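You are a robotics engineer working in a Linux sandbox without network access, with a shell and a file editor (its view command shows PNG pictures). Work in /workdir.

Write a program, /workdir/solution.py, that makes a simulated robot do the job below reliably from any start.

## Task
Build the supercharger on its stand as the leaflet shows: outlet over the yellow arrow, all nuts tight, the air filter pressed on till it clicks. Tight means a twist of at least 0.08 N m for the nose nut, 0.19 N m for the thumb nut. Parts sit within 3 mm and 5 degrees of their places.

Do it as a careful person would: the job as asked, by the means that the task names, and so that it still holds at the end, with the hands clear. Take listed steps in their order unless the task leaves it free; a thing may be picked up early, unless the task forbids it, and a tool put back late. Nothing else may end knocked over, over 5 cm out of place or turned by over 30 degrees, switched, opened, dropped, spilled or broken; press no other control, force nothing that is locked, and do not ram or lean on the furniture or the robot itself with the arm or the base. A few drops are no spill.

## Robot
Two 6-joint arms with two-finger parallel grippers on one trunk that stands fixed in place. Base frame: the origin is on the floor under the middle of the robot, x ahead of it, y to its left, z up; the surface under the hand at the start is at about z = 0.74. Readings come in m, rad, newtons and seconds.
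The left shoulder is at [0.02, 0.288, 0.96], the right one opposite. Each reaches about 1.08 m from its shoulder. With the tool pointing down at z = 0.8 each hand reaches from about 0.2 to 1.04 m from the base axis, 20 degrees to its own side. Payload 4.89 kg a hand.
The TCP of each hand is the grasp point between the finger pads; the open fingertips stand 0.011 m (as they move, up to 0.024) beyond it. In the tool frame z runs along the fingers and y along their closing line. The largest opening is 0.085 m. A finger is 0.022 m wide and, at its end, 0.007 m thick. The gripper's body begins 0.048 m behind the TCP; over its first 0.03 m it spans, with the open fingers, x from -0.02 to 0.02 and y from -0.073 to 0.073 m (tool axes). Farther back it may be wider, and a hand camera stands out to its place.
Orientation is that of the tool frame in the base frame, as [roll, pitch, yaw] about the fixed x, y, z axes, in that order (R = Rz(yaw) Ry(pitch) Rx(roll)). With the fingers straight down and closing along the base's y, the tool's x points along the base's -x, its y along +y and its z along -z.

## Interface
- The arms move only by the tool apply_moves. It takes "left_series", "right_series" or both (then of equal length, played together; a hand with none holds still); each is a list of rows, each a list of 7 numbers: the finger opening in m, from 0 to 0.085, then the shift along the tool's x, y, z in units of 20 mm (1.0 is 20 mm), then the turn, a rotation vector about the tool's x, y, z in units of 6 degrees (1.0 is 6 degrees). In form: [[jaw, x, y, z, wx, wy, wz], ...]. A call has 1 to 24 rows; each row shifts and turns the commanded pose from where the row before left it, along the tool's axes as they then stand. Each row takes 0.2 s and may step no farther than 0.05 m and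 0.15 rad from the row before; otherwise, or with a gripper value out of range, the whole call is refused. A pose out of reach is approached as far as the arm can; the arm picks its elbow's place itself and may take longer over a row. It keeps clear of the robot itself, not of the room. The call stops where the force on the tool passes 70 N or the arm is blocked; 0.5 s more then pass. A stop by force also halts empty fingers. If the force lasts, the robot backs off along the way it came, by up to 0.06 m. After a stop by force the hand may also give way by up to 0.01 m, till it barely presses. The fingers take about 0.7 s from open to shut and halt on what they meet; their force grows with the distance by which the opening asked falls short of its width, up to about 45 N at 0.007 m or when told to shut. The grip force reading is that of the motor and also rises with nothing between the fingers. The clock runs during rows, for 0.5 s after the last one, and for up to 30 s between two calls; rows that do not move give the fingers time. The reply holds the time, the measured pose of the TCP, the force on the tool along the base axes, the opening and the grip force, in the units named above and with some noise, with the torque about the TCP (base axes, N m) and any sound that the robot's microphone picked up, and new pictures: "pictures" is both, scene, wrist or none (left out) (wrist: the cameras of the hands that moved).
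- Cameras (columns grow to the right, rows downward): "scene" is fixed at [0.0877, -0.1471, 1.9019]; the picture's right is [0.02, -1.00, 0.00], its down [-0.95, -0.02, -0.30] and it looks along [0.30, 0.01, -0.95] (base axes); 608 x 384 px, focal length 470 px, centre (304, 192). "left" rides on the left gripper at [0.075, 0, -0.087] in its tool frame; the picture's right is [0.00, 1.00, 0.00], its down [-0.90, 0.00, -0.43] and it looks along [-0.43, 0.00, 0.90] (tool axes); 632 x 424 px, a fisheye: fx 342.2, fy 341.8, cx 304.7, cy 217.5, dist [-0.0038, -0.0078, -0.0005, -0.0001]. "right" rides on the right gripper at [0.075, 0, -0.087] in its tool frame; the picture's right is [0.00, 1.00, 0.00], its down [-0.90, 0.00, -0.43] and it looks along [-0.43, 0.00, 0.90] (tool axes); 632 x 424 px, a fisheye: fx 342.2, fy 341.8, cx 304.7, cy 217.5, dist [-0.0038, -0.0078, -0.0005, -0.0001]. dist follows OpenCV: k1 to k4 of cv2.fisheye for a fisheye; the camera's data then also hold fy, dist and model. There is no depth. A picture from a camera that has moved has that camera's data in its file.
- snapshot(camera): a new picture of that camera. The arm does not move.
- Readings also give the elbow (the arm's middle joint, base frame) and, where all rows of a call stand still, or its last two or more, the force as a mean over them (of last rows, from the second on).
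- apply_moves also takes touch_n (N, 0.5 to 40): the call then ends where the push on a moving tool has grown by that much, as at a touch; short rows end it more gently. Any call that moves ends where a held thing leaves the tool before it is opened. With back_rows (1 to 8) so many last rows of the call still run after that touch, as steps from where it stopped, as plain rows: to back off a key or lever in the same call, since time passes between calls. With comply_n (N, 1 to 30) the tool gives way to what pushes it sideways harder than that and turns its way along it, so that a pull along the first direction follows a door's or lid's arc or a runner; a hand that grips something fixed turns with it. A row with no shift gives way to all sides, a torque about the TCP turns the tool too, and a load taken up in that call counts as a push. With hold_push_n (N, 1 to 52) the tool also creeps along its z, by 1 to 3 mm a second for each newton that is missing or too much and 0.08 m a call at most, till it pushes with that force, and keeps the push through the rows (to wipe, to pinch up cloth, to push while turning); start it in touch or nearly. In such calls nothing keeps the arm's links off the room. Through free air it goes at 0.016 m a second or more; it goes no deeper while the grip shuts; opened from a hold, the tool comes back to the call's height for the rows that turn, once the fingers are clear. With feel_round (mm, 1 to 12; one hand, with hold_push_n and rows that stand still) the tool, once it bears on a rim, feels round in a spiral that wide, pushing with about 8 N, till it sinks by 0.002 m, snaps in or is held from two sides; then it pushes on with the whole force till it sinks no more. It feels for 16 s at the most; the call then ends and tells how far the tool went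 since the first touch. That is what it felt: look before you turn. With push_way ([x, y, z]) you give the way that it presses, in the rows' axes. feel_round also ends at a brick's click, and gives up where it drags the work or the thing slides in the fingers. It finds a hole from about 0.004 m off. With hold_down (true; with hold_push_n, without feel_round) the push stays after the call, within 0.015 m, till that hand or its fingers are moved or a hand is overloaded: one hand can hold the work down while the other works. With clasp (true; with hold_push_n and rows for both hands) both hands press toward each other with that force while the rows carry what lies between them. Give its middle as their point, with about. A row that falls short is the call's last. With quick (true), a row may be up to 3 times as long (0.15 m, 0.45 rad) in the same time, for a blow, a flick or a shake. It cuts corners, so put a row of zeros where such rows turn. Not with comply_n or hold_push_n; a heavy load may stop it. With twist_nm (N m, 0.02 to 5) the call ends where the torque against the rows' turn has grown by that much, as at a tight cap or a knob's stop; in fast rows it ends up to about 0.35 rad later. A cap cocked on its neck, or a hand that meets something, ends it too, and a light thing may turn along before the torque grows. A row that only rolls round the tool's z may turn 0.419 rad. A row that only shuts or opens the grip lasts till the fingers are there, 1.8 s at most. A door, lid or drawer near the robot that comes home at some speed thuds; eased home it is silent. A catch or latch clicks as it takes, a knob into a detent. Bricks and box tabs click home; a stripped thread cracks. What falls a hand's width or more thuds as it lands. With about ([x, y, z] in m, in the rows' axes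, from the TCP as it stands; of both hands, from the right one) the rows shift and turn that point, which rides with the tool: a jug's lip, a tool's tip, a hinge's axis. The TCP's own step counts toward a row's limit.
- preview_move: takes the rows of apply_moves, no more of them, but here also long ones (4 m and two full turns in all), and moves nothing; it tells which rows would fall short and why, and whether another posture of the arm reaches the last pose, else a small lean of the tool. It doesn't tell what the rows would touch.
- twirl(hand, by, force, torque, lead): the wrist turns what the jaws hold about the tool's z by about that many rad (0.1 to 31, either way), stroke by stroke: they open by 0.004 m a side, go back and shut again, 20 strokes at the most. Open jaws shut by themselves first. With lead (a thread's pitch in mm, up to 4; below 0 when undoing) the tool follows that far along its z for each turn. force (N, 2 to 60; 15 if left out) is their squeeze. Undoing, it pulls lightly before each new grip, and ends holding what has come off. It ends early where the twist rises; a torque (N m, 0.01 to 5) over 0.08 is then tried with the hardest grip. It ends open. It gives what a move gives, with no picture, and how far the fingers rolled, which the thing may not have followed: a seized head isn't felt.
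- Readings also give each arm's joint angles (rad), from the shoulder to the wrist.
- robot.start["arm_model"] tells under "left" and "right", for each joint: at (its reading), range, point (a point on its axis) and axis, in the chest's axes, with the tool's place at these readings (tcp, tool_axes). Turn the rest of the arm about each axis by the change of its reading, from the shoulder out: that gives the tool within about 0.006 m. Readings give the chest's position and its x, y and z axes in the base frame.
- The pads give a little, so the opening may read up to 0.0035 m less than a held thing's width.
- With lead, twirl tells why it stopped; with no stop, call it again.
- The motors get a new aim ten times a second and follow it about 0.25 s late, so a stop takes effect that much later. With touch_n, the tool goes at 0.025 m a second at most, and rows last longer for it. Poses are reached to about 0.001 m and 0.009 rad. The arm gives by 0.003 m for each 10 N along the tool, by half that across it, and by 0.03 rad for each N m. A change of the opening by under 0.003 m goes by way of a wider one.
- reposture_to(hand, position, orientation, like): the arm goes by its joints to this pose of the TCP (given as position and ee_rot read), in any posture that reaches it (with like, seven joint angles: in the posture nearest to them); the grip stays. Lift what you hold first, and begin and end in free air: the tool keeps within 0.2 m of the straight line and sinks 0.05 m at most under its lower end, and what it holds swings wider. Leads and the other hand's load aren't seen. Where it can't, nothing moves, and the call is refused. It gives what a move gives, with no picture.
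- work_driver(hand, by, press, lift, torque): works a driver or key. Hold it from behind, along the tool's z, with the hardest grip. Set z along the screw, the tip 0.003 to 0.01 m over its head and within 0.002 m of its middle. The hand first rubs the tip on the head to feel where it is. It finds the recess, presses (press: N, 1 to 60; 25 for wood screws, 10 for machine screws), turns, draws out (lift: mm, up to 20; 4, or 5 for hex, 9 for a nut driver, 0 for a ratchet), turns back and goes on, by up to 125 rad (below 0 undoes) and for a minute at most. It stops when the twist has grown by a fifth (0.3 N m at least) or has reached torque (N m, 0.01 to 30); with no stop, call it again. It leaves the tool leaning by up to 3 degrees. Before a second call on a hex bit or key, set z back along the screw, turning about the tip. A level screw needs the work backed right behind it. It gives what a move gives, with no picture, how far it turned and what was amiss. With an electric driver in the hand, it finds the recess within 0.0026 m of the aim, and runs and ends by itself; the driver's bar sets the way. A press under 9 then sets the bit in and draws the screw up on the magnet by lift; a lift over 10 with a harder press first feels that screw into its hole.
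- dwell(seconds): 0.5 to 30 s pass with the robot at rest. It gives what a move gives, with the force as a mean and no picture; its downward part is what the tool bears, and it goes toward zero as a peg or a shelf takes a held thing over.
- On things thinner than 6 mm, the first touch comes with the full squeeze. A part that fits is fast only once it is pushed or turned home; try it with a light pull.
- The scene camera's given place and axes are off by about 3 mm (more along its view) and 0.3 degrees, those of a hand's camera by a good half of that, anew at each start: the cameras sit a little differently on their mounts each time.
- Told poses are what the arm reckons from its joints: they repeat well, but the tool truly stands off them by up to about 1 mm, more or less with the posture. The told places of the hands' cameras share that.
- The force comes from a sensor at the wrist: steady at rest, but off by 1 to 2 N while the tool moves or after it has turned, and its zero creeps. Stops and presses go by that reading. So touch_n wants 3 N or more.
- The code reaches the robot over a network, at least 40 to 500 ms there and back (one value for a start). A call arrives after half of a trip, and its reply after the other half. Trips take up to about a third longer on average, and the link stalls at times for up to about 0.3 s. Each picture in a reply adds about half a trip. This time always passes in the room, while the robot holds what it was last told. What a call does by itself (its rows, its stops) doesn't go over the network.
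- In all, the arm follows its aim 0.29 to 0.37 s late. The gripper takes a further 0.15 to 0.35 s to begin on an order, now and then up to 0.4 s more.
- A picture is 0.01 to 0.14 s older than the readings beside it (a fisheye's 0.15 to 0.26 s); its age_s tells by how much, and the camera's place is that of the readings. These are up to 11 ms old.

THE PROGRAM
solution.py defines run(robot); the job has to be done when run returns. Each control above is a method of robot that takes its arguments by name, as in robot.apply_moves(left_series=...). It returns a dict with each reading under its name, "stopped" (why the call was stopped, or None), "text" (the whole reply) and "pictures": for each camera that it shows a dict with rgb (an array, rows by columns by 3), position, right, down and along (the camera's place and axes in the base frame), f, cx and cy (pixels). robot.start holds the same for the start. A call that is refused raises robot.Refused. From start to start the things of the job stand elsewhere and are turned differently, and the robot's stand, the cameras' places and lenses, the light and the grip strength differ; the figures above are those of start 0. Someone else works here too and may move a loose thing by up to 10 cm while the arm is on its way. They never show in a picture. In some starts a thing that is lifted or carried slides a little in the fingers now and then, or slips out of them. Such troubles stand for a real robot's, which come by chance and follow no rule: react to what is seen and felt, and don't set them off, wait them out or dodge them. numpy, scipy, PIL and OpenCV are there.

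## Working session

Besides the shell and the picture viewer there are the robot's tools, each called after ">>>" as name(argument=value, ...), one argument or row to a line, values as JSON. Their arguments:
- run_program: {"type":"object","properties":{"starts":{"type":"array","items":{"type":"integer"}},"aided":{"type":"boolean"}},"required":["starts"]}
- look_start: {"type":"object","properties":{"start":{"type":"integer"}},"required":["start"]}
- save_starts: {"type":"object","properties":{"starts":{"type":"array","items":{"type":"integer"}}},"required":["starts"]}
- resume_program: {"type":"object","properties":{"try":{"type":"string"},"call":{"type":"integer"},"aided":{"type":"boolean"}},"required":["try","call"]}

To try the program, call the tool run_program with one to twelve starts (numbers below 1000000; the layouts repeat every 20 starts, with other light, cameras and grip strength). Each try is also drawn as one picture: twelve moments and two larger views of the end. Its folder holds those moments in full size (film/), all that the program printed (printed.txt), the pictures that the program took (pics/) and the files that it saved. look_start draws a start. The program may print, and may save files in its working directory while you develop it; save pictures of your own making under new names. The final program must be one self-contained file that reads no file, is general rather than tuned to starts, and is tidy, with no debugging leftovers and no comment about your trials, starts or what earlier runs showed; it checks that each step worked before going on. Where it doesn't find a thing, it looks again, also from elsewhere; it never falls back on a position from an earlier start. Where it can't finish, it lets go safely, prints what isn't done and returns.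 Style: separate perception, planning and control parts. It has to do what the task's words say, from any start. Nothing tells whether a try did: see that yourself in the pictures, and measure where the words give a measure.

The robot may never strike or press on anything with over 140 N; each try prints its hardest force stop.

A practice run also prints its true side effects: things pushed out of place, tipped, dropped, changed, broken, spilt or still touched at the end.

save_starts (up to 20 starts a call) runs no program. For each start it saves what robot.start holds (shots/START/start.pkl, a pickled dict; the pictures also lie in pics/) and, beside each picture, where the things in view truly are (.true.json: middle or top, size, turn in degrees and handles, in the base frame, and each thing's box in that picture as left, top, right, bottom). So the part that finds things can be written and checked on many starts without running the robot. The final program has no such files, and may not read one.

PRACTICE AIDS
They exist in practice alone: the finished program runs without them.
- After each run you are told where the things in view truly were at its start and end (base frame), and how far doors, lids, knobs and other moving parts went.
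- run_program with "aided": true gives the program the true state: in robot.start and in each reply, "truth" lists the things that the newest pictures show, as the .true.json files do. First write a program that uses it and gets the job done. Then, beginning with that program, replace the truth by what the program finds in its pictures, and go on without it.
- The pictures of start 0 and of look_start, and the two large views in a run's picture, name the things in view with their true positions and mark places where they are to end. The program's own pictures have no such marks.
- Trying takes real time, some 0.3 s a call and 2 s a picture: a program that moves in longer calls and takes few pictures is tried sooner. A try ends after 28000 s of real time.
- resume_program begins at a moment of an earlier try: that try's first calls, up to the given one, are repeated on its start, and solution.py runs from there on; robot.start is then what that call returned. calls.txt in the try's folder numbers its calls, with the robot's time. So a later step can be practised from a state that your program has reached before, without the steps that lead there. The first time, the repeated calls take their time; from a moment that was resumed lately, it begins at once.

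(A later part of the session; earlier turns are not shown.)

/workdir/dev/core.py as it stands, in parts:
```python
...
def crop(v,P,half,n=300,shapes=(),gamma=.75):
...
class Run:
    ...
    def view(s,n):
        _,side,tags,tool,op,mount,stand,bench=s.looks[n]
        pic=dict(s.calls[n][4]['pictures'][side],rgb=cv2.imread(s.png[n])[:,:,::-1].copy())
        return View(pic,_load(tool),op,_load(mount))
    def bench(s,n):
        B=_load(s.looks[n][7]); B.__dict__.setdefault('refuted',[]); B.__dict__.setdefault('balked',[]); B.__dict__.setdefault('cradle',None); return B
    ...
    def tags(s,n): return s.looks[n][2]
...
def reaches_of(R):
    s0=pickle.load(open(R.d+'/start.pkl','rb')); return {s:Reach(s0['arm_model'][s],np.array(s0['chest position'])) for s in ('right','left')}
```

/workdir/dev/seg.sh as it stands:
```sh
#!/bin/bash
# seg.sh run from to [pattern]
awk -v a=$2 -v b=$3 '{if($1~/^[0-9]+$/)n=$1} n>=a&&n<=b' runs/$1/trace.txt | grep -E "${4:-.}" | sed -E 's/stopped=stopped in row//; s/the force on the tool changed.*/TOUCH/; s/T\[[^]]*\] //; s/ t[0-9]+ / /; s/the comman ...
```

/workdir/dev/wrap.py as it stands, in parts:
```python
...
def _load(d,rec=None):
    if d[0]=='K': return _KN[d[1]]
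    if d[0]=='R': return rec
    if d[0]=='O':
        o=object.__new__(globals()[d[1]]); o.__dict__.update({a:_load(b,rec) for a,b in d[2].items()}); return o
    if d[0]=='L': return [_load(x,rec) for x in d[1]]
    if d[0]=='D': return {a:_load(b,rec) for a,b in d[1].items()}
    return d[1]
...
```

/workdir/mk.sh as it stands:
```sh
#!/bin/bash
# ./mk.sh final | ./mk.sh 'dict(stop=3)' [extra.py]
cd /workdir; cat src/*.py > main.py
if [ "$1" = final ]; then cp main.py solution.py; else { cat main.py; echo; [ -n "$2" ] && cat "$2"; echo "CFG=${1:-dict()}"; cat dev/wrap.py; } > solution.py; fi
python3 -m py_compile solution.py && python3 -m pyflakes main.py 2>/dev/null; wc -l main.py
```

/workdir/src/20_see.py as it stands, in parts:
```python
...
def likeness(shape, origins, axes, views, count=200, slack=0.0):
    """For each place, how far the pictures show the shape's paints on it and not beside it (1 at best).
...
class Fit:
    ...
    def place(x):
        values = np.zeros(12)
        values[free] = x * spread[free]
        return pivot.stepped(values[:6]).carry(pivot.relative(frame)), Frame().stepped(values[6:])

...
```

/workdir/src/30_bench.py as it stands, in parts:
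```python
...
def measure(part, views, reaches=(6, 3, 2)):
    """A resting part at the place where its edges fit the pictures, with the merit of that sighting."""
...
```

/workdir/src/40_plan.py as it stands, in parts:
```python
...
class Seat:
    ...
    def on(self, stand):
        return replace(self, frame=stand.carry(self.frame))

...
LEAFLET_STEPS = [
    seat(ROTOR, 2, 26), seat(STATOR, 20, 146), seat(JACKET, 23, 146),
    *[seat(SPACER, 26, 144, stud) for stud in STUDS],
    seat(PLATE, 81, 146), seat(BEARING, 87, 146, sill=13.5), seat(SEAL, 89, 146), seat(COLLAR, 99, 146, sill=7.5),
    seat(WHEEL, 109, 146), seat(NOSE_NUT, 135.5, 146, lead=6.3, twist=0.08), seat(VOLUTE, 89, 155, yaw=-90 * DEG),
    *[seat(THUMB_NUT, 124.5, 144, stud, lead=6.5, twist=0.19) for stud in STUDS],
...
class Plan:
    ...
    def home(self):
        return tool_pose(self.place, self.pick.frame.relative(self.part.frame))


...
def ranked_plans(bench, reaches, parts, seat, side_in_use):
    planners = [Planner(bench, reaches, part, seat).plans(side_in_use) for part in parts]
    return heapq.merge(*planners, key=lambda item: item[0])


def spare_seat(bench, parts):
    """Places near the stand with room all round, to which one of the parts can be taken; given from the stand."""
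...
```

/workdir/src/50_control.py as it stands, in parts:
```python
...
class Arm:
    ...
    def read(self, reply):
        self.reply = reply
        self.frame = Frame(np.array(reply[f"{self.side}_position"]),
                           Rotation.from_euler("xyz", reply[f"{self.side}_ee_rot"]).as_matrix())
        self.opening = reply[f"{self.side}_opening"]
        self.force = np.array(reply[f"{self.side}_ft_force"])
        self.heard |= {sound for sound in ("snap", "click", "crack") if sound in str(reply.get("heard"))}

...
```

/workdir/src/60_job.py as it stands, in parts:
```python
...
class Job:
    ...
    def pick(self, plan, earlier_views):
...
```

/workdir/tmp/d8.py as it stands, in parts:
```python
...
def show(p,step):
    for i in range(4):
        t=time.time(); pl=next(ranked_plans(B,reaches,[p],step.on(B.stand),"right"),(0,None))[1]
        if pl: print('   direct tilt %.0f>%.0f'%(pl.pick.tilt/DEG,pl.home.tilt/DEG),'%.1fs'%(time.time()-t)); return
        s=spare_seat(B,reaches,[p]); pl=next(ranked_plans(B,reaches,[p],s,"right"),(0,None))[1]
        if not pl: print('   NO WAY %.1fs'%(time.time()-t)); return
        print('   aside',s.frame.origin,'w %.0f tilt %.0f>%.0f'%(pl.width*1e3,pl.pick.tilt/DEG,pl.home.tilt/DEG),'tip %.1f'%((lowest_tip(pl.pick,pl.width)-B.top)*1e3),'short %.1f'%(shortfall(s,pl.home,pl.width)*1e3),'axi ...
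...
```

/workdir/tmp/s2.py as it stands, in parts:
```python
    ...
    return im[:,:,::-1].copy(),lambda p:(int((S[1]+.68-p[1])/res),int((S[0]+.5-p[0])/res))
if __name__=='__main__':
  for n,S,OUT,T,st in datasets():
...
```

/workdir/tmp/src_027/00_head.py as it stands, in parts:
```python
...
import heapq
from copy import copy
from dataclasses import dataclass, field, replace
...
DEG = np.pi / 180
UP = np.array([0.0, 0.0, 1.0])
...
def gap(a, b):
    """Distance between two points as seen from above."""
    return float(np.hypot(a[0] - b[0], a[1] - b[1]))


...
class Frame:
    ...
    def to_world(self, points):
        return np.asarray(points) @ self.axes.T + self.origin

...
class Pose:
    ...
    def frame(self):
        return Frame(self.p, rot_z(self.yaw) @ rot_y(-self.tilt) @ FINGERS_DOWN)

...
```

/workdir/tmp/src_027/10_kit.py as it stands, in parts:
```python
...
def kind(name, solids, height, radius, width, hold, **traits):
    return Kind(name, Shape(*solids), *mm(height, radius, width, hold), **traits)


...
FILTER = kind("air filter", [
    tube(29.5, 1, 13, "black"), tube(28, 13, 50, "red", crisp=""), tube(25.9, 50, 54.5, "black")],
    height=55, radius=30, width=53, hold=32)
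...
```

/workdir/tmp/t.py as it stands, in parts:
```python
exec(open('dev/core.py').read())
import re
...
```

```bash
cd /workdir; sed -i 's/^from copy import copy/from contextlib import suppress\nfrom copy import copy/' src/00_head.py; cat > tmp/d9.py <<'E'
exec(open("dev/core.py").read())
def show(B,reaches,p,step):
    out=''
    for i in range(5):
        t=time.time(); pl=next(ranked_plans(B,reaches,[p],step.on(B.stand),"right"),(0,None))[1]
        if pl: return out+' direct %.0f>%.0f %.1fs'%(pl.pick.tilt/DEG,pl.home.tilt/DEG,time.time()-t)
        s=spare_seat(B,[p]).on(B.stand)
        for tip in (True,False):
            c,pl=next(ranked_plans(B,reaches,[p],replace(s,tipping=tip),"right"),(0,None))
            if pl: break
        if not pl: return out+' NO WAY %.1fs'%(time.time()-t)
        out+=' %s %s %.0f>%.0f c%.0f %.1fs;'%('tip' if tip else 'MOVE',(pl.place.origin[:2]*1e3).round(),pl.pick.tilt/DEG,pl.home.tilt/DEG,c,time.time()-t); p.frame=pl.place
    return out+' LOOP'
if __name__=='__main__':
  for d in ('027_start4','027_start7'):
    R=Run(d); reaches=reaches_of(R); seen=[]
    for n in sorted(R.looks):
        if R.tags(n)[1]!='pick' or n in R.grips: continue
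        B=R.bench(n); tool=_load(R.looks[n][3]); p=min(B.loose,key=lambda p:np.linalg.norm(p.middle-tool.to_world(UP*.05))); B.balked=[]
        if p.frame.axes[2,2]>.9 or any(gap(p.middle,q)<.01 for q in seen): continue
        seen.append(p.middle)
        print(d,n,p.kind.name,(p.middle*1e3).round(),round(p.frame.axes[2,2]),show(B,reaches,p,[s for s in LEAFLET_STEPS if s.kind is p.kind][0]))
E
python3 tmp/d9.py
```

```text
027_start4 107 spacer [690. 315. 747.] 0  direct 39>-51 1.0s
027_start4 217 thumb nut [ 451. -318.  749.] -1  tip [ 508. -284.] 45>-45 c5 7.0s; tip [561. 180.] 39>-51 c4 0.8s; direct 0>0 0.2s
027_start4 247 thumb nut [562. 181. 753.] 0  MOVE [553. 176.] 0>-0 c2 0.6s; tip [561. 180.] -51>39 c4 1.0s; direct 0>0 0.2s
027_start4 394 spacer [ 712. -241.  747.] 0  direct -39>51 1.6s
027_start4 426 spacer [814. 285. 747.] 0  MOVE [ 746. -113.] 0>0 c2 2.6s; direct -39>51 1.2s
027_start4 458 spacer [ 741. -141.  747.] 0  MOVE [ 746. -113.] 0>-0 c2 3.4s; direct -39>51 1.4s
027_start4 504 spacer [731. -87. 747.] 0  MOVE [ 481. -299.] 0>-0 c2 4.1s; direct 39>-51 1.1s
027_start7 118 thumb nut [545. -93. 763.] 0  MOVE [ 549. -260.] -39>-39 c5 1.0s; tip [ 540. -261.] 39>-51 c4 0.4s; direct 0>-0 0.2s
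027_start7 145 thumb nut [ 540. -262.  753.] 0  tip [ 540. -261.] 39>-51 c4 0.4s; direct 0>-0 0.2s
027_start7 200 spacer [749. -93. 747.] 0  direct 39>-51 1.1s
027_start7 247 spacer [733. -91. 747.] 0  direct -39>51 1.2s
027_start7 329 thumb nut [ 548. -437.  749.] -1  tip [492. 179.] -45>45 c4 5.5s; tip [500. 179.] 39>-51 c5 1.2s; direct 0>0 0.2s
027_start7 361 thumb nut [523. 183. 753.] 0  MOVE [493. 175.] 0>-0 c2 0.4s; tip [500. 179.] 39>-51 c4 0.9s; direct 0>-0 0.2s
027_start7 390 thumb nut [503. 177. 753.] 0  tip [500. 179.] 39>-51 c4 0.2s; direct 0>-0 0.2s
027_start7 446 shaft collar [765.  28. 749.] 0  MOVE [ 521. -206.] 0>0 c7 5.9s; tip [ 520. -201.] -51>39 c5 4.0s; direct 0>0 0.2s
027_start7 475 shaft collar [ 741. -121.  749.] 0  MOVE [ 519. -196.] 0>0 c3 3.6s; tip [ 520. -201.] -51>39 c5 4.0s; direct 0>-0 0.2s
027_start7 640 spacer [788. 367. 747.] 0  direct -39>51 0.6s
027_start7 699 thumb nut [ 497. -226.  749.] -1  tip [432. 199.] 45>-45 c6 6.1s; tip [ 580. -261.] -51>39 c5 1.3s; direct 0>0 0.2s
027_start7 729 thumb nut [ 582. -264.  753.] 0  MOVE [ 587. -257.] 0>0 c1 1.8s; tip [ 580. -261.] 39>-51 c4 0.7s; direct 0>0 0.2s
```

```bash
cd /workdir; ./mk.sh 'dict()'
```

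```text
2040 main.py
```

>>> run_program(
  starts=[1,4,5,8,17,9,19,3],
  aided=true,
)

```text
start 1: the program ran to its end; ended at 1374 s after 874 calls; force stops 0; side effects: none; picture: runs/028_start1/film.png
truly, at the start (base frame, m): rotor middle [0.775, 0.115, 0.822], turned -90.0 degrees; stator middle [0.675, 0.079, 0.765], turned 13.0 degrees; cooling jacket middle [0.484, 0.242, 0.769], turned -103.0 degrees; long spacer middle [0.84, 0.302, 0.767], turned -176.0 degrees; long spacer middle [0.514, 0.337, 0.767], turned -57.0 degrees; long spacer middle [0.556, -0.122, 0.767], turned 26.0 degrees; long spacer middle [0.748, -0.082, 0.777], turned -62.0 degrees; back plate middle [0.66, 0.267, 0.749], turned -59.0 degrees; sealed bearing middle [0.872, 0.229, 0.746], turned -23.0 degrees; seal ring middle [0.481, 0.129, 0.748], turned -70.0 degrees; shaft collar middle [0.54, -0.04, 0.745], turned 140.0 degrees; compressor wheel middle [0.486, 0.04, 0.753], turned -96.0 degrees; volute middle [0.698, -0.379, 0.775], turned -92.0 degrees; outlet coupler middle [0.54, -0.21, 0.763], turned 90.0 degrees; nose nut middle [0.553, 0.029, 0.75], turned 19.0 degrees; thumb nut middle [0.502, -0.354, 0.748], turned -2.0 degrees
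truly, at the end (base frame, m): cooling jacket middle [0.69, -0.05, 0.792], turned -146.0 degrees; long spacer middle [0.69, 0.021, 0.793], turned 157.0 degrees; long spacer middle [0.69, -0.121, 0.793], turned 57.0 degrees; long spacer middle [0.619, -0.05, 0.793], turned -89.0 degrees; back plate middle [0.69, -0.05, 0.83], turned -90.0 degrees; seal ring middle [0.69, -0.05, 0.837], turned -101.0 degrees; compressor wheel middle [0.69, -0.05, 0.862], turned -90.0 degrees; volute middle [0.69, -0.066, 0.864], turned -90.0 degrees; outlet coupler middle [0.643, -0.149, 0.847], turned 179.0 degrees; nose nut middle [0.69, -0.05, 0.885], turned 15.0 degrees; thumb nut middle [0.761, -0.05, 0.873], turned 2.0 degrees; thumb nut middle [0.69, -0.121, 0.873], turned 155.0 degrees; thumb nut middle [0.69, 0.021, 0.873], turned -27.0 degrees; thumb nut middle [0.619, -0.05, 0.873], turned 84.0 degrees; air filter middle [0.69, -0.05, 0.914], turned -150.0 degrees
260 back plate: it is no longer where it was
819 air filter: it is no longer where it was
835 air filter: it is no longer where it was

start 4: the program ran to its end; ended at 1352 s after 829 calls; force stops 0; side effects: none; picture: runs/028_start4/film.png
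truly, at the start (base frame, m): rotor middle [0.675, 0.115, 0.822], turned -90.0 degrees; stator middle [0.525, 0.074, 0.765], turned -42.0 degrees; cooling jacket middle [0.407, 0.134, 0.769], turned -169.0 degrees; long spacer middle [0.792, 0.157, 0.767], turned -52.0 degrees; long spacer middle [0.786, 0.234, 0.767], turned -179.0 degrees; long spacer middle [0.776, 0.311, 0.767], turned -141.0 degrees; long spacer middle [0.651, 0.323, 0.767], turned 109.0 degrees; back plate middle [0.501, 0.284, 0.749], turned -106.0 degrees; sealed bearing middle [0.358, 0.274, 0.746], turned 114.0 degrees; seal ring middle [0.371, 0.028, 0.748], turned -92.0 degrees; shaft collar middle [0.843, 0.174, 0.745], turned 76.0 degrees; compressor wheel middle [0.405, -0.085, 0.753], turned -34.0 degrees; volute middle [0.632, -0.389, 0.775], turned -155.0 degrees; outlet coupler middle [0.44, -0.21, 0.763], turned 90.0 degrees; nose nut middle [0.48, -0.312, 0.75], turned 126.0 degrees; thumb nut middle [0.428, -0.305, 0.748], turned -116.0 degrees
truly, at the end (base frame, m): rotor middle [0.59, -0.05, 0.814], turned -94.0 degrees; long spacer middle [0.59, -0.121, 0.793], turned -62.0 degrees; long spacer middle [0.519, -0.05, 0.793], turned 153.0 degrees; long spacer middle [0.59, 0.021, 0.793], turned -176.0 degrees; long spacer middle [0.661, -0.05, 0.793], turned 87.0 degrees; back plate middle [0.59, -0.05, 0.83], turned 180.0 degrees; sealed bearing middle [0.59, -0.05, 0.833], turned 84.0 degrees; seal ring middle [0.59, -0.05, 0.837], turned -108.0 degrees; shaft collar middle [0.59, -0.05, 0.844], turned 92.0 degrees; compressor wheel middle [0.59, -0.05, 0.862], turned -37.0 degrees; volute middle [0.59, -0.066, 0.864], turned -90.0 degrees; outlet coupler middle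 [0.544, -0.149, 0.847], turned -179.0 degrees; nose nut middle [0.59, -0.05, 0.886], turned 160.0 degrees; thumb nut middle [0.519, -0.05, 0.873], turned -123.0 degrees; thumb nut middle [0.59, -0.121, 0.873], turned -72.0 degrees; thumb nut middle [0.59, 0.021, 0.873], turned 151.0 degrees

start 5: the program ran to its end; ended at 1407 s after 895 calls; force stops 0; side effects: none; picture: runs/028_start5/film.png
truly, at the start (base frame, m): rotor middle [0.675, 0.215, 0.822], turned -90.0 degrees; stator middle [0.527, 0.191, 0.765], turned -77.0 degrees; cooling jacket middle [0.421, 0.203, 0.769], turned 122.0 degrees; long spacer middle [0.582, 0.281, 0.767], turned 105.0 degrees; long spacer middle [0.739, 0.106, 0.767], turned 35.0 degrees; long spacer middle [0.597, 0.245, 0.767], turned 107.0 degrees; long spacer middle [0.63, 0.0, 0.777], turned 51.0 degrees; back plate middle [0.558, 0.435, 0.749], turned -107.0 degrees; sealed bearing middle [0.512, 0.272, 0.746], turned -105.0 degrees; seal ring middle [0.406, 0.011, 0.748], turned -14.0 degrees; shaft collar middle [0.379, 0.279, 0.745], turned -99.0 degrees; compressor wheel middle [0.376, -0.079, 0.753], turned 93.0 degrees; volute middle [0.596, -0.309, 0.775], turned 44.0 degrees; outlet coupler middle [0.44, -0.11, 0.763], turned 90.0 degrees; nose nut middle [0.739, -0.077, 0.75], turned -133.0 degrees; thumb nut middle [0.608, -0.086, 0.748], turned 180.0 degrees
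truly, at the end (base frame, m): rotor middle [0.59, 0.05, 0.814], turned -94.0 degrees; long spacer middle [0.661, 0.05, 0.793], turned 142.0 degrees; long spacer middle [0.59, -0.021, 0.793], turned 16.0 degrees; long spacer middle [0.59, 0.121, 0.793], turned 85.0 degrees; long spacer middle [0.519, 0.05, 0.793], turned -169.0 degrees; back plate middle [0.59, 0.05, 0.83], turned 0.0 degrees; sealed bearing middle [0.59, 0.05, 0.833], turned -105.0 degrees; seal ring middle [0.59, 0.05, 0.837], turned 60.0 degrees; shaft collar middle [0.59, 0.049, 0.844], turned -102.0 degrees; compressor wheel middle [0.59, 0.049, 0.862], turned 108.0 degrees; volute middle [0.59, 0.035, 0.864], turned -90.0 degrees; outlet coupler middle [0.544, -0.049, 0.847], turned 2.0 degrees; nose nut middle [0.59, 0.05, 0.885], turned -123.0 degrees; thumb nut middle [0.519, 0.05, 0.873], turned 54.0 degrees; thumb nut middle [0.59, -0.021, 0.873], turned -46.0 degrees; thumb nut middle [0.661, 0.05, 0.873], turned 180.0 degrees
125 cooling jacket: it slipped in the fingers
218 spacer: it is no longer where it was
328 back plate: it would not go on

start 8: the program ran to its end; ended at 1789 s after 950 calls; force stops 0; side effects: none; picture: runs/028_start8/film.png
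truly, at the start (base frame, m): rotor middle [0.625, 0.165, 0.822], turned -90.0 degrees; stator middle [0.542, 0.127, 0.765], turned 3.0 degrees; cooling jacket middle [0.701, 0.281, 0.769], turned 29.0 degrees; long spacer middle [0.541, 0.178, 0.767], turned -165.0 degrees; long spacer middle [0.479, 0.039, 0.777], turned -126.0 degrees; long spacer middle [0.336, 0.353, 0.767], turned 17.0 degrees; long spacer middle [0.455, 0.118, 0.767], turned 144.0 degrees; back plate middle [0.458, 0.332, 0.749], turned 173.0 degrees; sealed bearing middle [0.331, 0.261, 0.746], turned 11.0 degrees; seal ring middle [0.378, 0.186, 0.748], turned 127.0 degrees; shaft collar middle [0.384, 0.076, 0.745], turned -56.0 degrees; compressor wheel middle [0.37, -0.039, 0.753], turned -108.0 degrees; volute middle [0.55, -0.319, 0.775], turned -89.0 degrees; outlet coupler middle [0.39, -0.16, 0.763], turned 90.0 degrees; nose nut middle [0.467, -0.14, 0.75], turned -71.0 degrees; thumb nut middle [0.361, -0.287, 0.748], turned -89.0 degrees
truly, at the end (base frame, m): rotor middle [0.54, 0.0, 0.814], turned -94.0 degrees; long spacer middle [0.54, 0.071, 0.793], turned 176.0 degrees; long spacer middle [0.54, -0.071, 0.793], turned -86.0 degrees; long spacer middle [0.611, 0.0, 0.793], turned -26.0 degrees; long spacer middle [0.469, 0.0, 0.793], turned 125.0 degrees; back plate middle [0.54, 0.0, 0.83], turned 90.0 degrees; sealed bearing middle [0.54, 0.0, 0.833], turned -8.0 degrees; seal ring middle [0.54, -0.001, 0.837], turned -151.0 degrees; shaft collar middle [0.54, 0.0, 0.844], turned -24.0 degrees; compressor wheel middle [0.54, 0.0, 0.862], turned -102.0 degrees; volute middle [0.54, -0.015, 0.864], turned -90.0 degrees; outlet coupler middle [0.493, -0.098, 0.847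], turned 173.0 degrees; nose nut middle [0.54, 0.0, 0.885], turned -59.0 degrees; thumb nut middle [0.54, 0.071, 0.873], turned -43.0 degrees; thumb nut middle [0.469, 0.0, 0.873], turned -78.0 degrees; thumb nut middle [0.54, -0.071, 0.873], turned 35.0 degrees
97 stator: it slipped in the fingers
338 seal ring: it is no longer where it was

start 17: the program ran to its end; ended at 1439 s after 975 calls; force stops 0; side effects: none; picture: runs/028_start17/film.png
truly, at the start (base frame, m): rotor middle [0.775, 0.215, 0.822], turned -90.0 degrees; stator middle [0.875, 0.344, 0.765], turned 103.0 degrees; cooling jacket middle [0.591, 0.22, 0.769], turned -112.0 degrees; long spacer middle [0.641, -0.014, 0.777], turned -66.0 degrees; long spacer middle [0.524, 0.196, 0.767], turned 56.0 degrees; long spacer middle [0.746, 0.014, 0.777], turned 28.0 degrees; long spacer middle [0.67, 0.123, 0.777], turned -59.0 degrees; back plate middle [0.642, 0.414, 0.749], turned -12.0 degrees; sealed bearing middle [0.483, 0.304, 0.746], turned -169.0 degrees; seal ring middle [0.53, 0.117, 0.748], turned -91.0 degrees; shaft collar middle [0.48, 0.188, 0.745], turned 113.0 degrees; compressor wheel middle [0.527, 0.026, 0.753], turned -12.0 degrees; volute middle [0.726, -0.263, 0.775], turned -15.0 degrees; outlet coupler middle [0.54, -0.11, 0.763], turned 90.0 degrees; nose nut middle [0.819, 0.103, 0.75], turned -129.0 degrees; thumb nut middle [0.696, -0.108, 0.748], turned -123.0 degrees
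truly, at the end (base frame, m): cooling jacket middle [0.69, 0.05, 0.792], turned -157.0 degrees; long spacer middle [0.69, 0.121, 0.793], turned 5.0 degrees; long spacer middle [0.761, 0.05, 0.793], turned 50.0 degrees; long spacer middle [0.619, 0.05, 0.793], turned -20.0 degrees; long spacer middle [0.69, -0.021, 0.793], turned -14.0 degrees; back plate middle [0.69, 0.05, 0.83], turned -90.0 degrees; seal ring middle [0.69, 0.049, 0.837], turned -121.0 degrees; compressor wheel middle [0.69, 0.049, 0.862], turned -12.0 degrees; volute middle [0.69, 0.035, 0.864], turned -90.0 degrees; outlet coupler middle [0.644, -0.048, 0.847], turned 24.0 degrees; nose nut middle [0.69, 0.05, 0.885], turned -130.0 degrees; thumb nut middle [0.69, -0.021, 0.873], turned -162.0 degrees; thumb nut middle [0.69, 0.121, 0.873], turned -23.0 degrees; thumb nut middle [0.761, 0.05, 0.873], turned -15.0 degrees; thumb nut middle [0.619, 0.05, 0.873], turned 117.0 degrees; air filter middle [0.69, 0.05, 0.915], turned -126.0 degrees
889 air filter: it is no longer where it was
905 air filter: it is no longer where it was
921 air filter: it is no longer where it was
937 air filter: it is no longer where it was

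start 9: the program ran to its end; ended at 1714 s after 1260 calls; force stops 0; side effects: none; picture: runs/028_start9/film.png
truly, at the start (base frame, m): rotor middle [0.625, 0.115, 0.822], turned -90.0 degrees; stator middle [0.541, 0.112, 0.765], turned -70.0 degrees; cooling jacket middle [0.358, 0.149, 0.769], turned -158.0 degrees; long spacer middle [0.638, 0.196, 0.775], turned -60.0 degrees; long spacer middle [0.778, 0.305, 0.767], turned -37.0 degrees; long spacer middle [0.679, 0.002, 0.767], turned 43.0 degrees; long spacer middle [0.658, -0.185, 0.767], turned 23.0 degrees; back plate middle [0.497, 0.37, 0.749], turned -15.0 degrees; sealed bearing middle [0.438, 0.099, 0.746], turned -60.0 degrees; seal ring middle [0.392, -0.022, 0.748], turned -79.0 degrees; shaft collar middle [0.803, 0.142, 0.745], turned 14.0 degrees; compressor wheel middle [0.345, -0.122, 0.753], turned -77.0 degrees; volute middle [0.605, -0.345, 0.775], turned -88.0 degrees; outlet coupler middle [0.39, -0.21, 0.763], turned 90.0 degrees; nose nut middle [0.329, 0.057, 0.75], turned -36.0 degrees; thumb nut middle [0.322, -0.288, 0.748], turned 60.0 degrees
truly, at the end (base frame, m): cooling jacket middle [0.54, -0.05, 0.792], turned -171.0 degrees; long spacer middle [0.54, 0.021, 0.793], turned -75.0 degrees; long spacer middle [0.611, -0.05, 0.793], turned -49.0 degrees; long spacer middle [0.54, -0.121, 0.793], turned 72.0 degrees; long spacer middle [0.469, -0.05, 0.793], turned 50.0 degrees; back plate middle [0.54, -0.05, 0.83], turned -90.0 degrees; seal ring middle [0.54, -0.051, 0.837], turned -94.0 degrees; compressor wheel middle [0.54, -0.05, 0.862], turned -31.0 degrees; volute middle [0.54, -0.065, 0.864], turned -90.0 degrees; outlet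 coupler middle [0.494, -0.148, 0.847], turned -179.0 degrees; nose nut middle [0.54, -0.05, 0.886], turned -32.0 degrees; thumb nut middle [0.54, -0.121, 0.873], turned -93.0 degrees; thumb nut middle [0.54, 0.021, 0.873], turned -91.0 degrees; thumb nut middle [0.469, -0.05, 0.873], turned -71.0 degrees; thumb nut middle [0.611, -0.05, 0.873], turned 0.0 degrees; air filter middle [0.54, -0.05, 0.914], turned -43.0 degrees

start 19: the program ran to its end; ended at 1999 s after 1044 calls; force stops 0; side effects: none; picture: runs/028_start19/film.png
truly, at the start (base frame, m): rotor middle [0.925, 0.165, 0.822], turned -90.0 degrees; stator middle [0.81, 0.186, 0.765], turned -97.0 degrees; cooling jacket middle [0.702, 0.184, 0.769], turned -84.0 degrees; long spacer middle [0.886, 0.106, 0.767], turned 61.0 degrees; long spacer middle [0.86, -0.069, 0.777], turned 21.0 degrees; long spacer middle [1.116, 0.284, 0.767], turned -143.0 degrees; long spacer middle [0.987, 0.251, 0.767], turned 156.0 degrees; back plate middle [0.743, 0.368, 0.749], turned 83.0 degrees; sealed bearing middle [0.612, 0.276, 0.746], turned 127.0 degrees; seal ring middle [0.637, 0.077, 0.748], turned -153.0 degrees; shaft collar middle [0.88, 0.122, 0.745], turned 33.0 degrees; compressor wheel middle [0.648, -0.011, 0.753], turned -87.0 degrees; volute middle [0.819, -0.347, 0.775], turned 85.0 degrees; outlet coupler middle [0.69, -0.16, 0.763], turned 90.0 degrees; nose nut middle [0.636, -0.328, 0.75], turned 113.0 degrees; thumb nut middle [0.615, -0.122, 0.748], turned 134.0 degrees
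truly, at the end (base frame, m): rotor middle [0.84, 0.0, 0.814], turned -94.0 degrees; cooling jacket middle [0.84, 0.0, 0.792], turned -113.0 degrees; long spacer middle [0.769, 0.0, 0.793], turned 54.0 degrees; long spacer middle [0.911, 0.0, 0.793], turned -113.0 degrees; long spacer middle [0.84, 0.071, 0.793], turned 146.0 degrees; back plate middle [0.84, 0.0, 0.83], turned 0.0 degrees; seal ring middle [0.841, -0.001, 0.837], turned -93.0 degrees; compressor wheel middle [0.84, 0.0, 0.862], turned -87.0 degrees; volute middle [0.84, -0.015, 0.864], turned -90.0 degrees; outlet coupler middle [0.794, -0.098, 0.847], turned 95.0 degrees; nose nut middle [0.84, 0.0, 0.885], turned 123.0 degrees; thumb nut middle [0.84, -0.071, 0.873], turned 172.0 degrees; thumb nut middle [0.911, 0.0, 0.873], turned -160.0 degrees; thumb nut middle [0.769, 0.0, 0.873], turned 38.0 degrees; thumb nut middle [0.84, 0.071, 0.873], turned -14.0 degrees; air filter middle [0.84, 0.0, 0.915], turned 161.0 degrees
322 bearing: it slipped in the fingers
1010 air filter: it would not go on

start 3: the program ran to its end; ended at 1799 s after 950 calls; force stops 0; side effects: none; picture: runs/028_start3/film.png
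truly, at the start (base frame, m): rotor middle [0.625, 0.065, 0.822], turned -90.0 degrees; stator middle [0.693, 0.221, 0.765], turned 107.0 degrees; cooling jacket middle [0.665, -0.147, 0.769], turned -5.0 degrees; long spacer middle [0.676, -0.005, 0.767], turned 110.0 degrees; long spacer middle [0.773, 0.228, 0.767], turned -98.0 degrees; long spacer middle [0.571, -0.06, 0.777], turned 27.0 degrees; long spacer middle [0.492, -0.117, 0.777], turned 177.0 degrees; back plate middle [0.473, 0.204, 0.749], turned -37.0 degrees; sealed bearing middle [0.321, -0.004, 0.746], turned -168.0 degrees; seal ring middle [0.414, 0.04, 0.748], turned -103.0 degrees; shaft collar middle [0.327, 0.281, 0.745], turned 31.0 degrees; compressor wheel middle [0.403, -0.177, 0.753], turned -11.0 degrees; volute middle [0.573, -0.461, 0.775], turned -26.0 degrees; outlet coupler middle [0.39, -0.26, 0.763], turned 90.0 degrees; nose nut middle [0.509, -0.231, 0.75], turned -158.0 degrees; thumb nut middle [0.39, -0.347, 0.748], turned 25.0 degrees
truly, at the end (base frame, m): rotor middle [0.54, -0.1, 0.814], turned -94.0 degrees; long spacer middle [0.469, -0.1, 0.793], turned 99.0 degrees; long spacer middle [0.54, -0.029, 0.793], turned -135.0 degrees; long spacer middle [0.611, -0.1, 0.793], turned 57.0 degrees; long spacer middle [0.54, -0.171, 0.793], turned -121.0 degrees; back plate middle [0.54, -0.1, 0.83], turned -90.0 degrees; sealed bearing middle [0.54, -0.1, 0.833], turned -150.0 degrees; seal ring middle [0.54, -0.1, 0.837], turned -119.0 degrees; shaft collar middle [0.54, -0.1, 0.844], turned 13.0 degrees; compressor wheel middle [0.54, -0.1, 0.862], turned -8.0 degrees; volute middle [0.54, -0.115, 0.864], turned -90.0 degrees; outlet coupler middle [0.494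, -0.198, 0.847], turned -179.0 degrees; nose nut middle [0.54, -0.1, 0.885], turned 125.0 degrees; thumb nut middle [0.611, -0.1, 0.873], turned 59.0 degrees; thumb nut middle [0.469, -0.1, 0.873], turned 2.0 degrees; thumb nut middle [0.54, -0.171, 0.873], turned 103.0 degrees
279 spacer: it is no longer where it was
293 spacer: there is too little room for the fingers
303 spacer: it offers no hold
315 spacer: it offers no hold
552 volute: it is no longer where it was
910 air filter: it is no longer where it was
```

```bash
cd /workdir; cp -r src tmp/src_028; python3 dev/tr.py 028 | cut -c1-700
```

```text
## 028_start1 == done 20 call 872 t1370 real 264
  1 rotor lt0>0 87:FR sl-0.9/0 se.86+0.6  @91
  8 back lt0>0 260:"back plate: it is no longer where it was" sl-0.1/0 se.71+0.7  @287
  9 bearin lt0>0 sl7.0/7 se.67+0.8  @310
  16 thumb rt0>0 sl6.8/6 tw0.36 se.87+0.8 SEAT  70.8 -70.5  -0.  @623
  17 thumb rt0>0 sl6.7/6 tw0.28 se.88+1.3 SEAT 141.9   0.4  -0.  @704
  20 air rt0>0 819:"air filter: it is no longer where it was" 835:"air filter: it is no longer where it was" sl-0.2/0 se.84-0.6  @872
## 028_start17 == done 20 call 973 t1434 real 261
  1 rotor lt0>0 149:FR sl-0.5/0 se.85-1.2  @153
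  15 thumb rt0>0 sl6.7/6 tw0.26 se.86+1.2 SEAT  -65.1 -157.3 -125.  @617
  16 thumb rt0>0 sl6.4/6 tw0.27 se.85+0.5 SEAT    5.7 -228.5 -125.  @690
  17 thumb rt0>0 sl6.3/6 tw0.27 se.91+0.6 SEAT   76.9 -157.7 -125.  @774
  20 air rt0>0 889:"air filter: it is no longer where it was" 905:"air filter: it is no longer where it was" 921:"air filter: it is no longer where it was" 937:"air filter: it is no longer where it was" sl-0.1/0 se.85-0.9  @973
## 028_start19 == done 20 call 1042 t1992 real 36
  4 spacer rt-16>-16 WIDE WIDE WIDE WIDE 197:FR sl4.5/5 se.00+1.2  @201
  6 spacer lt0>0 246:grip d[0.2, -0.7, 3.8] s0.89 err[0.7, 0.2, 0.1] t0 sl3.6/4 se.85+1.7  @254
  9 bearin lt0>0 322:thud 322:"bearing: it slipped in the fingers" sl8.3/8 se.70+1.6  @360
  11 shaft lt0>0 sl5.0/5 se.63+0.3  @411
  14 volute rt-8>-8 529:FR sl-2.5/0 se.79+0.0  @533
  15 thumb rt24>24 sl7.1/6 tw0.31 se.93+1.1 SEAT -296.7 -121.6 -125.  @662
  16 thumb rt8>8 sl7.1/6 tw0.26 se.86+0.8 SEAT -225.6 -192.5 -125.  @808
  17 thumb rt0>0 sl6.5/6 tw0.28 se.88+0.8 SEAT -154.7 -121.4 -125.  @878
  20 air rt8>8 1004:FR sl4.2/0 1006:pop 1010:"air filter: it would not go on" sl0.5/0 se.74-0.3  @1042
## 028_start3 == done 20 call 948 t1794 real 306
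  1 rotor lt0>0 119:FR sl-1.1/0 se.85+0.5  @123
  7 spacer rt0>0 279:"spacer: it is no longer where it was" 293:"spacer: there is too little room for the fingers" 303:"spacer: it offers no hold" 315:"spacer: it offers no hold" sl7.2/7 se.85-0.8  @351
  14 volute rt0>0 552:"volute: it is no longer where it was" sl0.1/0 se.75+0.2  @581
  16 thumb rt0>0 sl6.6/6 tw0.29 se.81+0.4 SEAT  70.6 -70.9   0.  @725
  17 thumb rt0>0 sl6.5/6 tw0.30 se.87+0.7 SEAT 141.7  -0.    0.  @800
  18 thumb rt8>8 sl7.0/6 tw0.30 se.84+0.3 SEAT 70.9 71.1  0.  @878
  20 air rt0>0 910:"air filter: it is no longer where it was" sl-0.0/0 se.85-0.7  @948
## 028_start4 == done 20 call 827 t1347 real 258
  survey n 19 min 48
  1 rotor lt0>0 58:FR sl-0.8/0 se.84+0.4  @62
  13 nose rt0>0 sl5.8/6 tw0.16 se.90+2.5  @436
  14 volute rt0>0 452:grip d[-2.6, 0.1, -0.2] s0.78 err[11.1, -10.8, 1.5] t3 sl-0.0/0 se.79+0.3  @459
  15 thumb rt0>0 sl6.4/6 tw0.29 se.89+1.4 SEAT -233.9 -255.1 -125.  @537
  16 thumb rt0>0 550:grip d[0.2, 0.1, -0.6] s0.74 err[39.3, 51.4, 1.1] t0 sl6.5/6 tw0.28 se.92+0.7 SEAT -163.1 -326.3 -125.  @614
  18 thumb rt24>24 sl7.0/6 tw0.29 se.93+1.2 SEAT -71.8  70.7  -0.  @775
## 028_start5 == done 20 call 893 t1403 real 266
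  1 rotor lt0>0 81:FR sl4.5/0 se.87-0.4  @86
  3 coolin lt0>0 125:"cooling jacket: it slipped in the fingers" sl11.4/10 se.81+0.6  @161
  4 spacer lt0>0 174:grip d[-0.1, -0.0, 1.8] s0.50 err[-2.8, 1.4, -2.4] t0 178:grip d[-0.3, -0.3, -2.4] s0.59 err[-3.5, 1.7, 0.3] t0 182:FR sl9.3/10 se.00+2.3  @187
  6 spacer rt0>0 218:"spacer: it is no longer where it was" WIDE WIDE WIDE WIDE sl8.0/7 se.00+1.9  @271
  8 back lt0>0 320:FR 322:FR sl49.5/0 325:grip d[0.2, -0.3, 0.3] s0.44 err[0.2, 2.1, 0.1] t11 328:"back plate: it would not go on" sl-0.0/0 se.71+0.3  @361
  11 shaft lt0>0 sl4.2/4 se.70+2.3  @437
  15 thumb rt0>0 sl6.7/6 tw0.27 se.92+1.0 SEAT  -52.2 -135.  -125.  @632
  16 thumb rt0>0 647:grip d[0.2, -0.1, -0.7] s0.75 err[-0.6, 55.1, 1.3] t0 sl6.3/6 tw0.32 se.84+1.2 SEAT   19.  -205.7 -125.  @706
  18 thumb rt16>16 sl6.4/6 tw0.31 se.93+1.0 SEAT -70.5  72.3   0.  @842
## 028_start8 == done 20 call 948 t1783 real 333
  1 rotor lt0>0 79:FR sl-1.7/0 se.81+0.1  @83
  2 stator lt0>0 97:"stator: it slipped in the fingers" sl21.7/21 se.75-0.2  @138
  10 seal lt0>0 338:"seal ring: it is no longer where it was" sl-0.5/0 se.81+0.2  @382
  14 volute rt0>0 540:grip d[-11.0, -0.0, -0.4] s0.80 err[0.6, -15.8, -0.1] t13 sl0.3/0 se.85-0.2  @547
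  15 thumb rt0>0 sl6.8/6 tw0.30 se.96+1.5 SEAT -250.5 -286.7 -125.  @616
  17 thumb rt0>0 sl6.3/6 tw0.25 se.91+1.2 SEAT 70.5 71.2  0.  @807
  18 thumb rt8>8 sl7.1/6 tw0.28 se.91+1.1 SEAT  -0.5 142.2   0.  @897
  19 outlet rt15>15 918:FR sl-1.8/0 se.87-0.8  @924
## 028_start9 == done 20 call 1258 t1710 real 42
  1 rotor lt0>0 61:FR sl-1.2/0 se.80-1.0  @65
  4 spacer lt0>0 130:grip d[-0.1, -0.0, 0.2] s1.00 err[2.4, 0.0, -0.7] t1 sl7.1/7 se.00+0.6  @142
  5 spacer lt0>0 159:grip d[-0.0, 0.0, 0.4] s0.79 err[2.4, -0.4, -0.2] t0 sl7.6/8 se.79+0.5  @166
  6 spacer rt0>0 181:grip d[0.2, -0.0, -0.7] s1.00 err[2.4, 0.3, 0.2] t1 185:grip d[0.1, -0.3, 0.1] s0.94 err[2.3, 0.6, 0.2] t1 sl6.9/7 se.00+2.4  @193
  7 spacer rt0>0 208:grip d[0.1, -0.0, -0.6] s0.97 err[2.5, -0.2, 0.1] t1 sl8.1/8 se.92+2.3  @220
  8 back lt0>0 sl0.1/0 se.65+0.2  @247
  9 bearin lt0>0 259:grip d[0.0, 0.0, -0.1] s0.84 err[2.3, 0.4, 0.1] t0 sl7.8/8 se.71-0.4  @270
  11 shaft lt0>0 sl4.2/4 se.64-0.5  @322
  12 compre rt0>0 336:grip d[0.2, 0.0, -0.4] s0.69 err[3.0, -0.3, 0.4] t0 340:grip d[0.3, -0.0, -0.3] s0.74 err[2.3, 0.7, 0.5] t0 sl0.1/0 se.90+1.9  @348
  13 nose lt0>0 365:grip d[0.0, -0.1, 0.1] s0.80 err[2.3, 0.9, -0.1] t0 sl6.2/6 tw0.17 se.93+1.0  @427
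  14 volute rt0>0 446:grip d[-0.0, -0.1, 0.4] s0.32 err[1.9, -13.9, 1.5] t11 452:FR 454:FR sl-3.3/0 se.82+1.5  @458
  15 thumb rt0>0 sl6.7/6 tw0.24 se.91+2.1 SEAT -290.1 -237.1 -125.  @551
  16 thumb rt0>0 573:FR sl3.5/6 tw0.18 tw0.23 tw0.23 tw0.22 tw0.21 tw0.25 se.92+1.9 SEAT -218.7 -307.8 -125.  @827
  17 thumb rt0>0 842:grip d[0.2, -0.1, -0.6] s0.83 err[13.1, -58.6, 1.4] t0 sl6.9/6 tw0.19 tw0.22 tw0.19 tw0.19 tw0.20 tw0.23 se.98+2.9 SEAT -148.1 -236.4 -125.  @1111
  18 thumb rt-8>-8 1135:FR sl6.4/6 tw0.25 se.93+2.3  @1206
```

```bash
cd /workdir; dev/seg.sh 028_start17 880 950 'check|plan|PRINT|look<' | cut -c1-130; dev/seg.sh 028_start1 810 850 'check|plan|PRINT|look<' | cut -c1-130; dev/seg.sh 028_start3 900 925 'check|plan|PRINT|look<' | cut -c1-130; grep -n "FILTER" -A3 src/10_kit.py | head -20
```

```text
885 look<height_on_seat<confirm
 plan air filter right yaw 15 tilt 0 > yaw 30 tilt 0
889 look<look_at<approach
 check air filter False 0.43 moved 0.0 
 PRINT air filter: it is no longer where it was
894 look<look_at<look_round
896 look<look_at<look_round
899 look<look_at<look_round
901 look<look_at<look_round
 plan air filter right yaw -15 tilt 0 > yaw 30 tilt 0
905 look<look_at<approach
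 check air filter False 0.42 moved 0.0 
 PRINT air filter: it is no longer where it was
910 look<look_at<look_round
912 look<look_at<look_round
915 look<look_at<look_round
917 look<look_at<look_round
 plan air filter right yaw 45 tilt 0 > yaw 30 tilt 0
921 look<look_at<approach
 check air filter False 0.41 moved 0.0 
 PRINT air filter: it is no longer where it was
926 look<look_at<look_round
928 look<look_at<look_round
931 look<look_at<look_round
933 look<look_at<look_round
 plan air filter right yaw -45 tilt 0 > yaw 30 tilt 0
937 look<look_at<approach
 check air filter False 0.39 moved 0.0 
 PRINT air filter: it is no longer where it was
942 look<look_at<look_round
944 look<look_at<look_round
947 look<look_at<look_round
949 look<look_at<look_round
 plan air filter right yaw 75 tilt 0 > yaw 30 tilt 0
815 look<height_on_seat<confirm
 plan air filter right yaw 15 tilt 0 > yaw 15 tilt 0
819 look<look_at<approach
 check air filter False 0.48 moved 0.0 
 PRINT air filter: it is no longer where it was
824 look<look_at<look_round
826 look<look_at<look_round
829 look<look_at<look_round
831 look<look_at<look_round
 plan air filter right yaw 45 tilt 0 > yaw 15 tilt 0
835 look<look_at<approach
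 check air filter False 0.41 moved 0.0 
 PRINT air filter: it is no longer where it was
840 look<look_at<look_round
842 look<look_at<look_round
845 look<look_at<look_round
847 look<look_at<look_round
 plan air filter right yaw 75 tilt 0 > yaw 15 tilt 0
906 look<height_on_seat<confirm
 plan air filter right yaw 0 tilt 0 > yaw 15 tilt 0
910 look<look_at<approach
 check air filter False 0.49 moved 0.0 
 PRINT air filter: it is no longer where it was
915 look<look_at<look_round
917 look<look_at<look_round
920 look<look_at<look_round
922 look<look_at<look_round
 plan air filter right yaw 30 tilt 0 > yaw 15 tilt 0
101:FILTER = kind("air filter", [
102-    tube(29.5, 1, 13, "black"), tube(28, 13, 50, "red", crisp=""), tube(25.9, 50, 54.5, "black")],
103-    height=55, radius=30, width=53, hold=32)
104:PLAINEST_FIRST = [SEAL, NOSE_NUT, COUPLER, PLATE, VOLUTE, WHEEL, JACKET, FILTER, STATOR, THUMB_NUT, BEARING, COLLAR,
105-                  SPACER, ROTOR]
106-
107-ROTOR_IN_RACK = Frame(mm(0, 0, 10))
```

```bash
cd /workdir; cat > tmp/t.py <<'E'
exec(open('dev/core.py').read())
ims=[]
for d,ns in (('028_start17',(889,894,905,921)),('028_start1',(819,835)),('028_start3',(910,)),('028_start4',None)):
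    R=Run(d)
    if ns is None: ns=[max(n for n in R.looks if R.tags(n)[2]=='approach')]
    for n in ns:
        v=R.view(n); B=R.bench(n); ps=[p for p in B.loose if p.kind is FILTER]+[p for p in B.refuted if p.kind is FILTER]; p=ps[0]
        m=measure(p,[v],(4,3,2)); col=likeness(FILTER.shape,m.frame.origin[None],m.frame.axes,[v])[0]
        t=[t for t in R.calls[n][4].get('truth',[]) if t['name']=='air filter']
        print(d,n,'axis',p.frame.axes[2,2].round(),(p.middle*1e3).round(1),'merit %.2f col %.2f'%(m.merit,col),t and t[0]['centre'])
        ims+=[crop(v,p.middle,.05,300,[]),crop(v,p.middle,.05,300,[(FILTER.shape,p.frame)])]
cv2.imwrite('tmp/a.png',np.vstack([np.hstack(ims[i:i+4]) for i in range(0,len(ims),4)]))
E
rm -f tmp/a.png; python3 tmp/t.py; sed -n '/^PAINTS/,/^def search/p' src/20_see.py | head -150
```

```text
028_start17 889 axis 1.0 [ 809.  -110.   767.5] merit 0.11 col 0.11 []
028_start17 894 axis 1.0 [ 809.  -110.   767.5] merit 0.49 col 0.63 []
028_start17 905 axis 1.0 [ 809.3 -110.4  767.5] merit 0.10 col 0.10 []
028_start17 921 axis 1.0 [ 810.  -110.5  767.5] merit 0.11 col 0.11 []
028_start1 819 axis 1.0 [ 762.8 -208.   767.5] merit 0.10 col 0.10 []
028_start1 835 axis 1.0 [ 763.1 -207.7  767.5] merit 0.12 col 0.12 []
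028_start3 910 axis 1.0 [ 628.  -249.9  767.5] merit 0.11 col 0.11 []
028_start4 808 axis 1.0 [ 606.8 -225.9  767.5] merit 0.17 col 0.17 []
```

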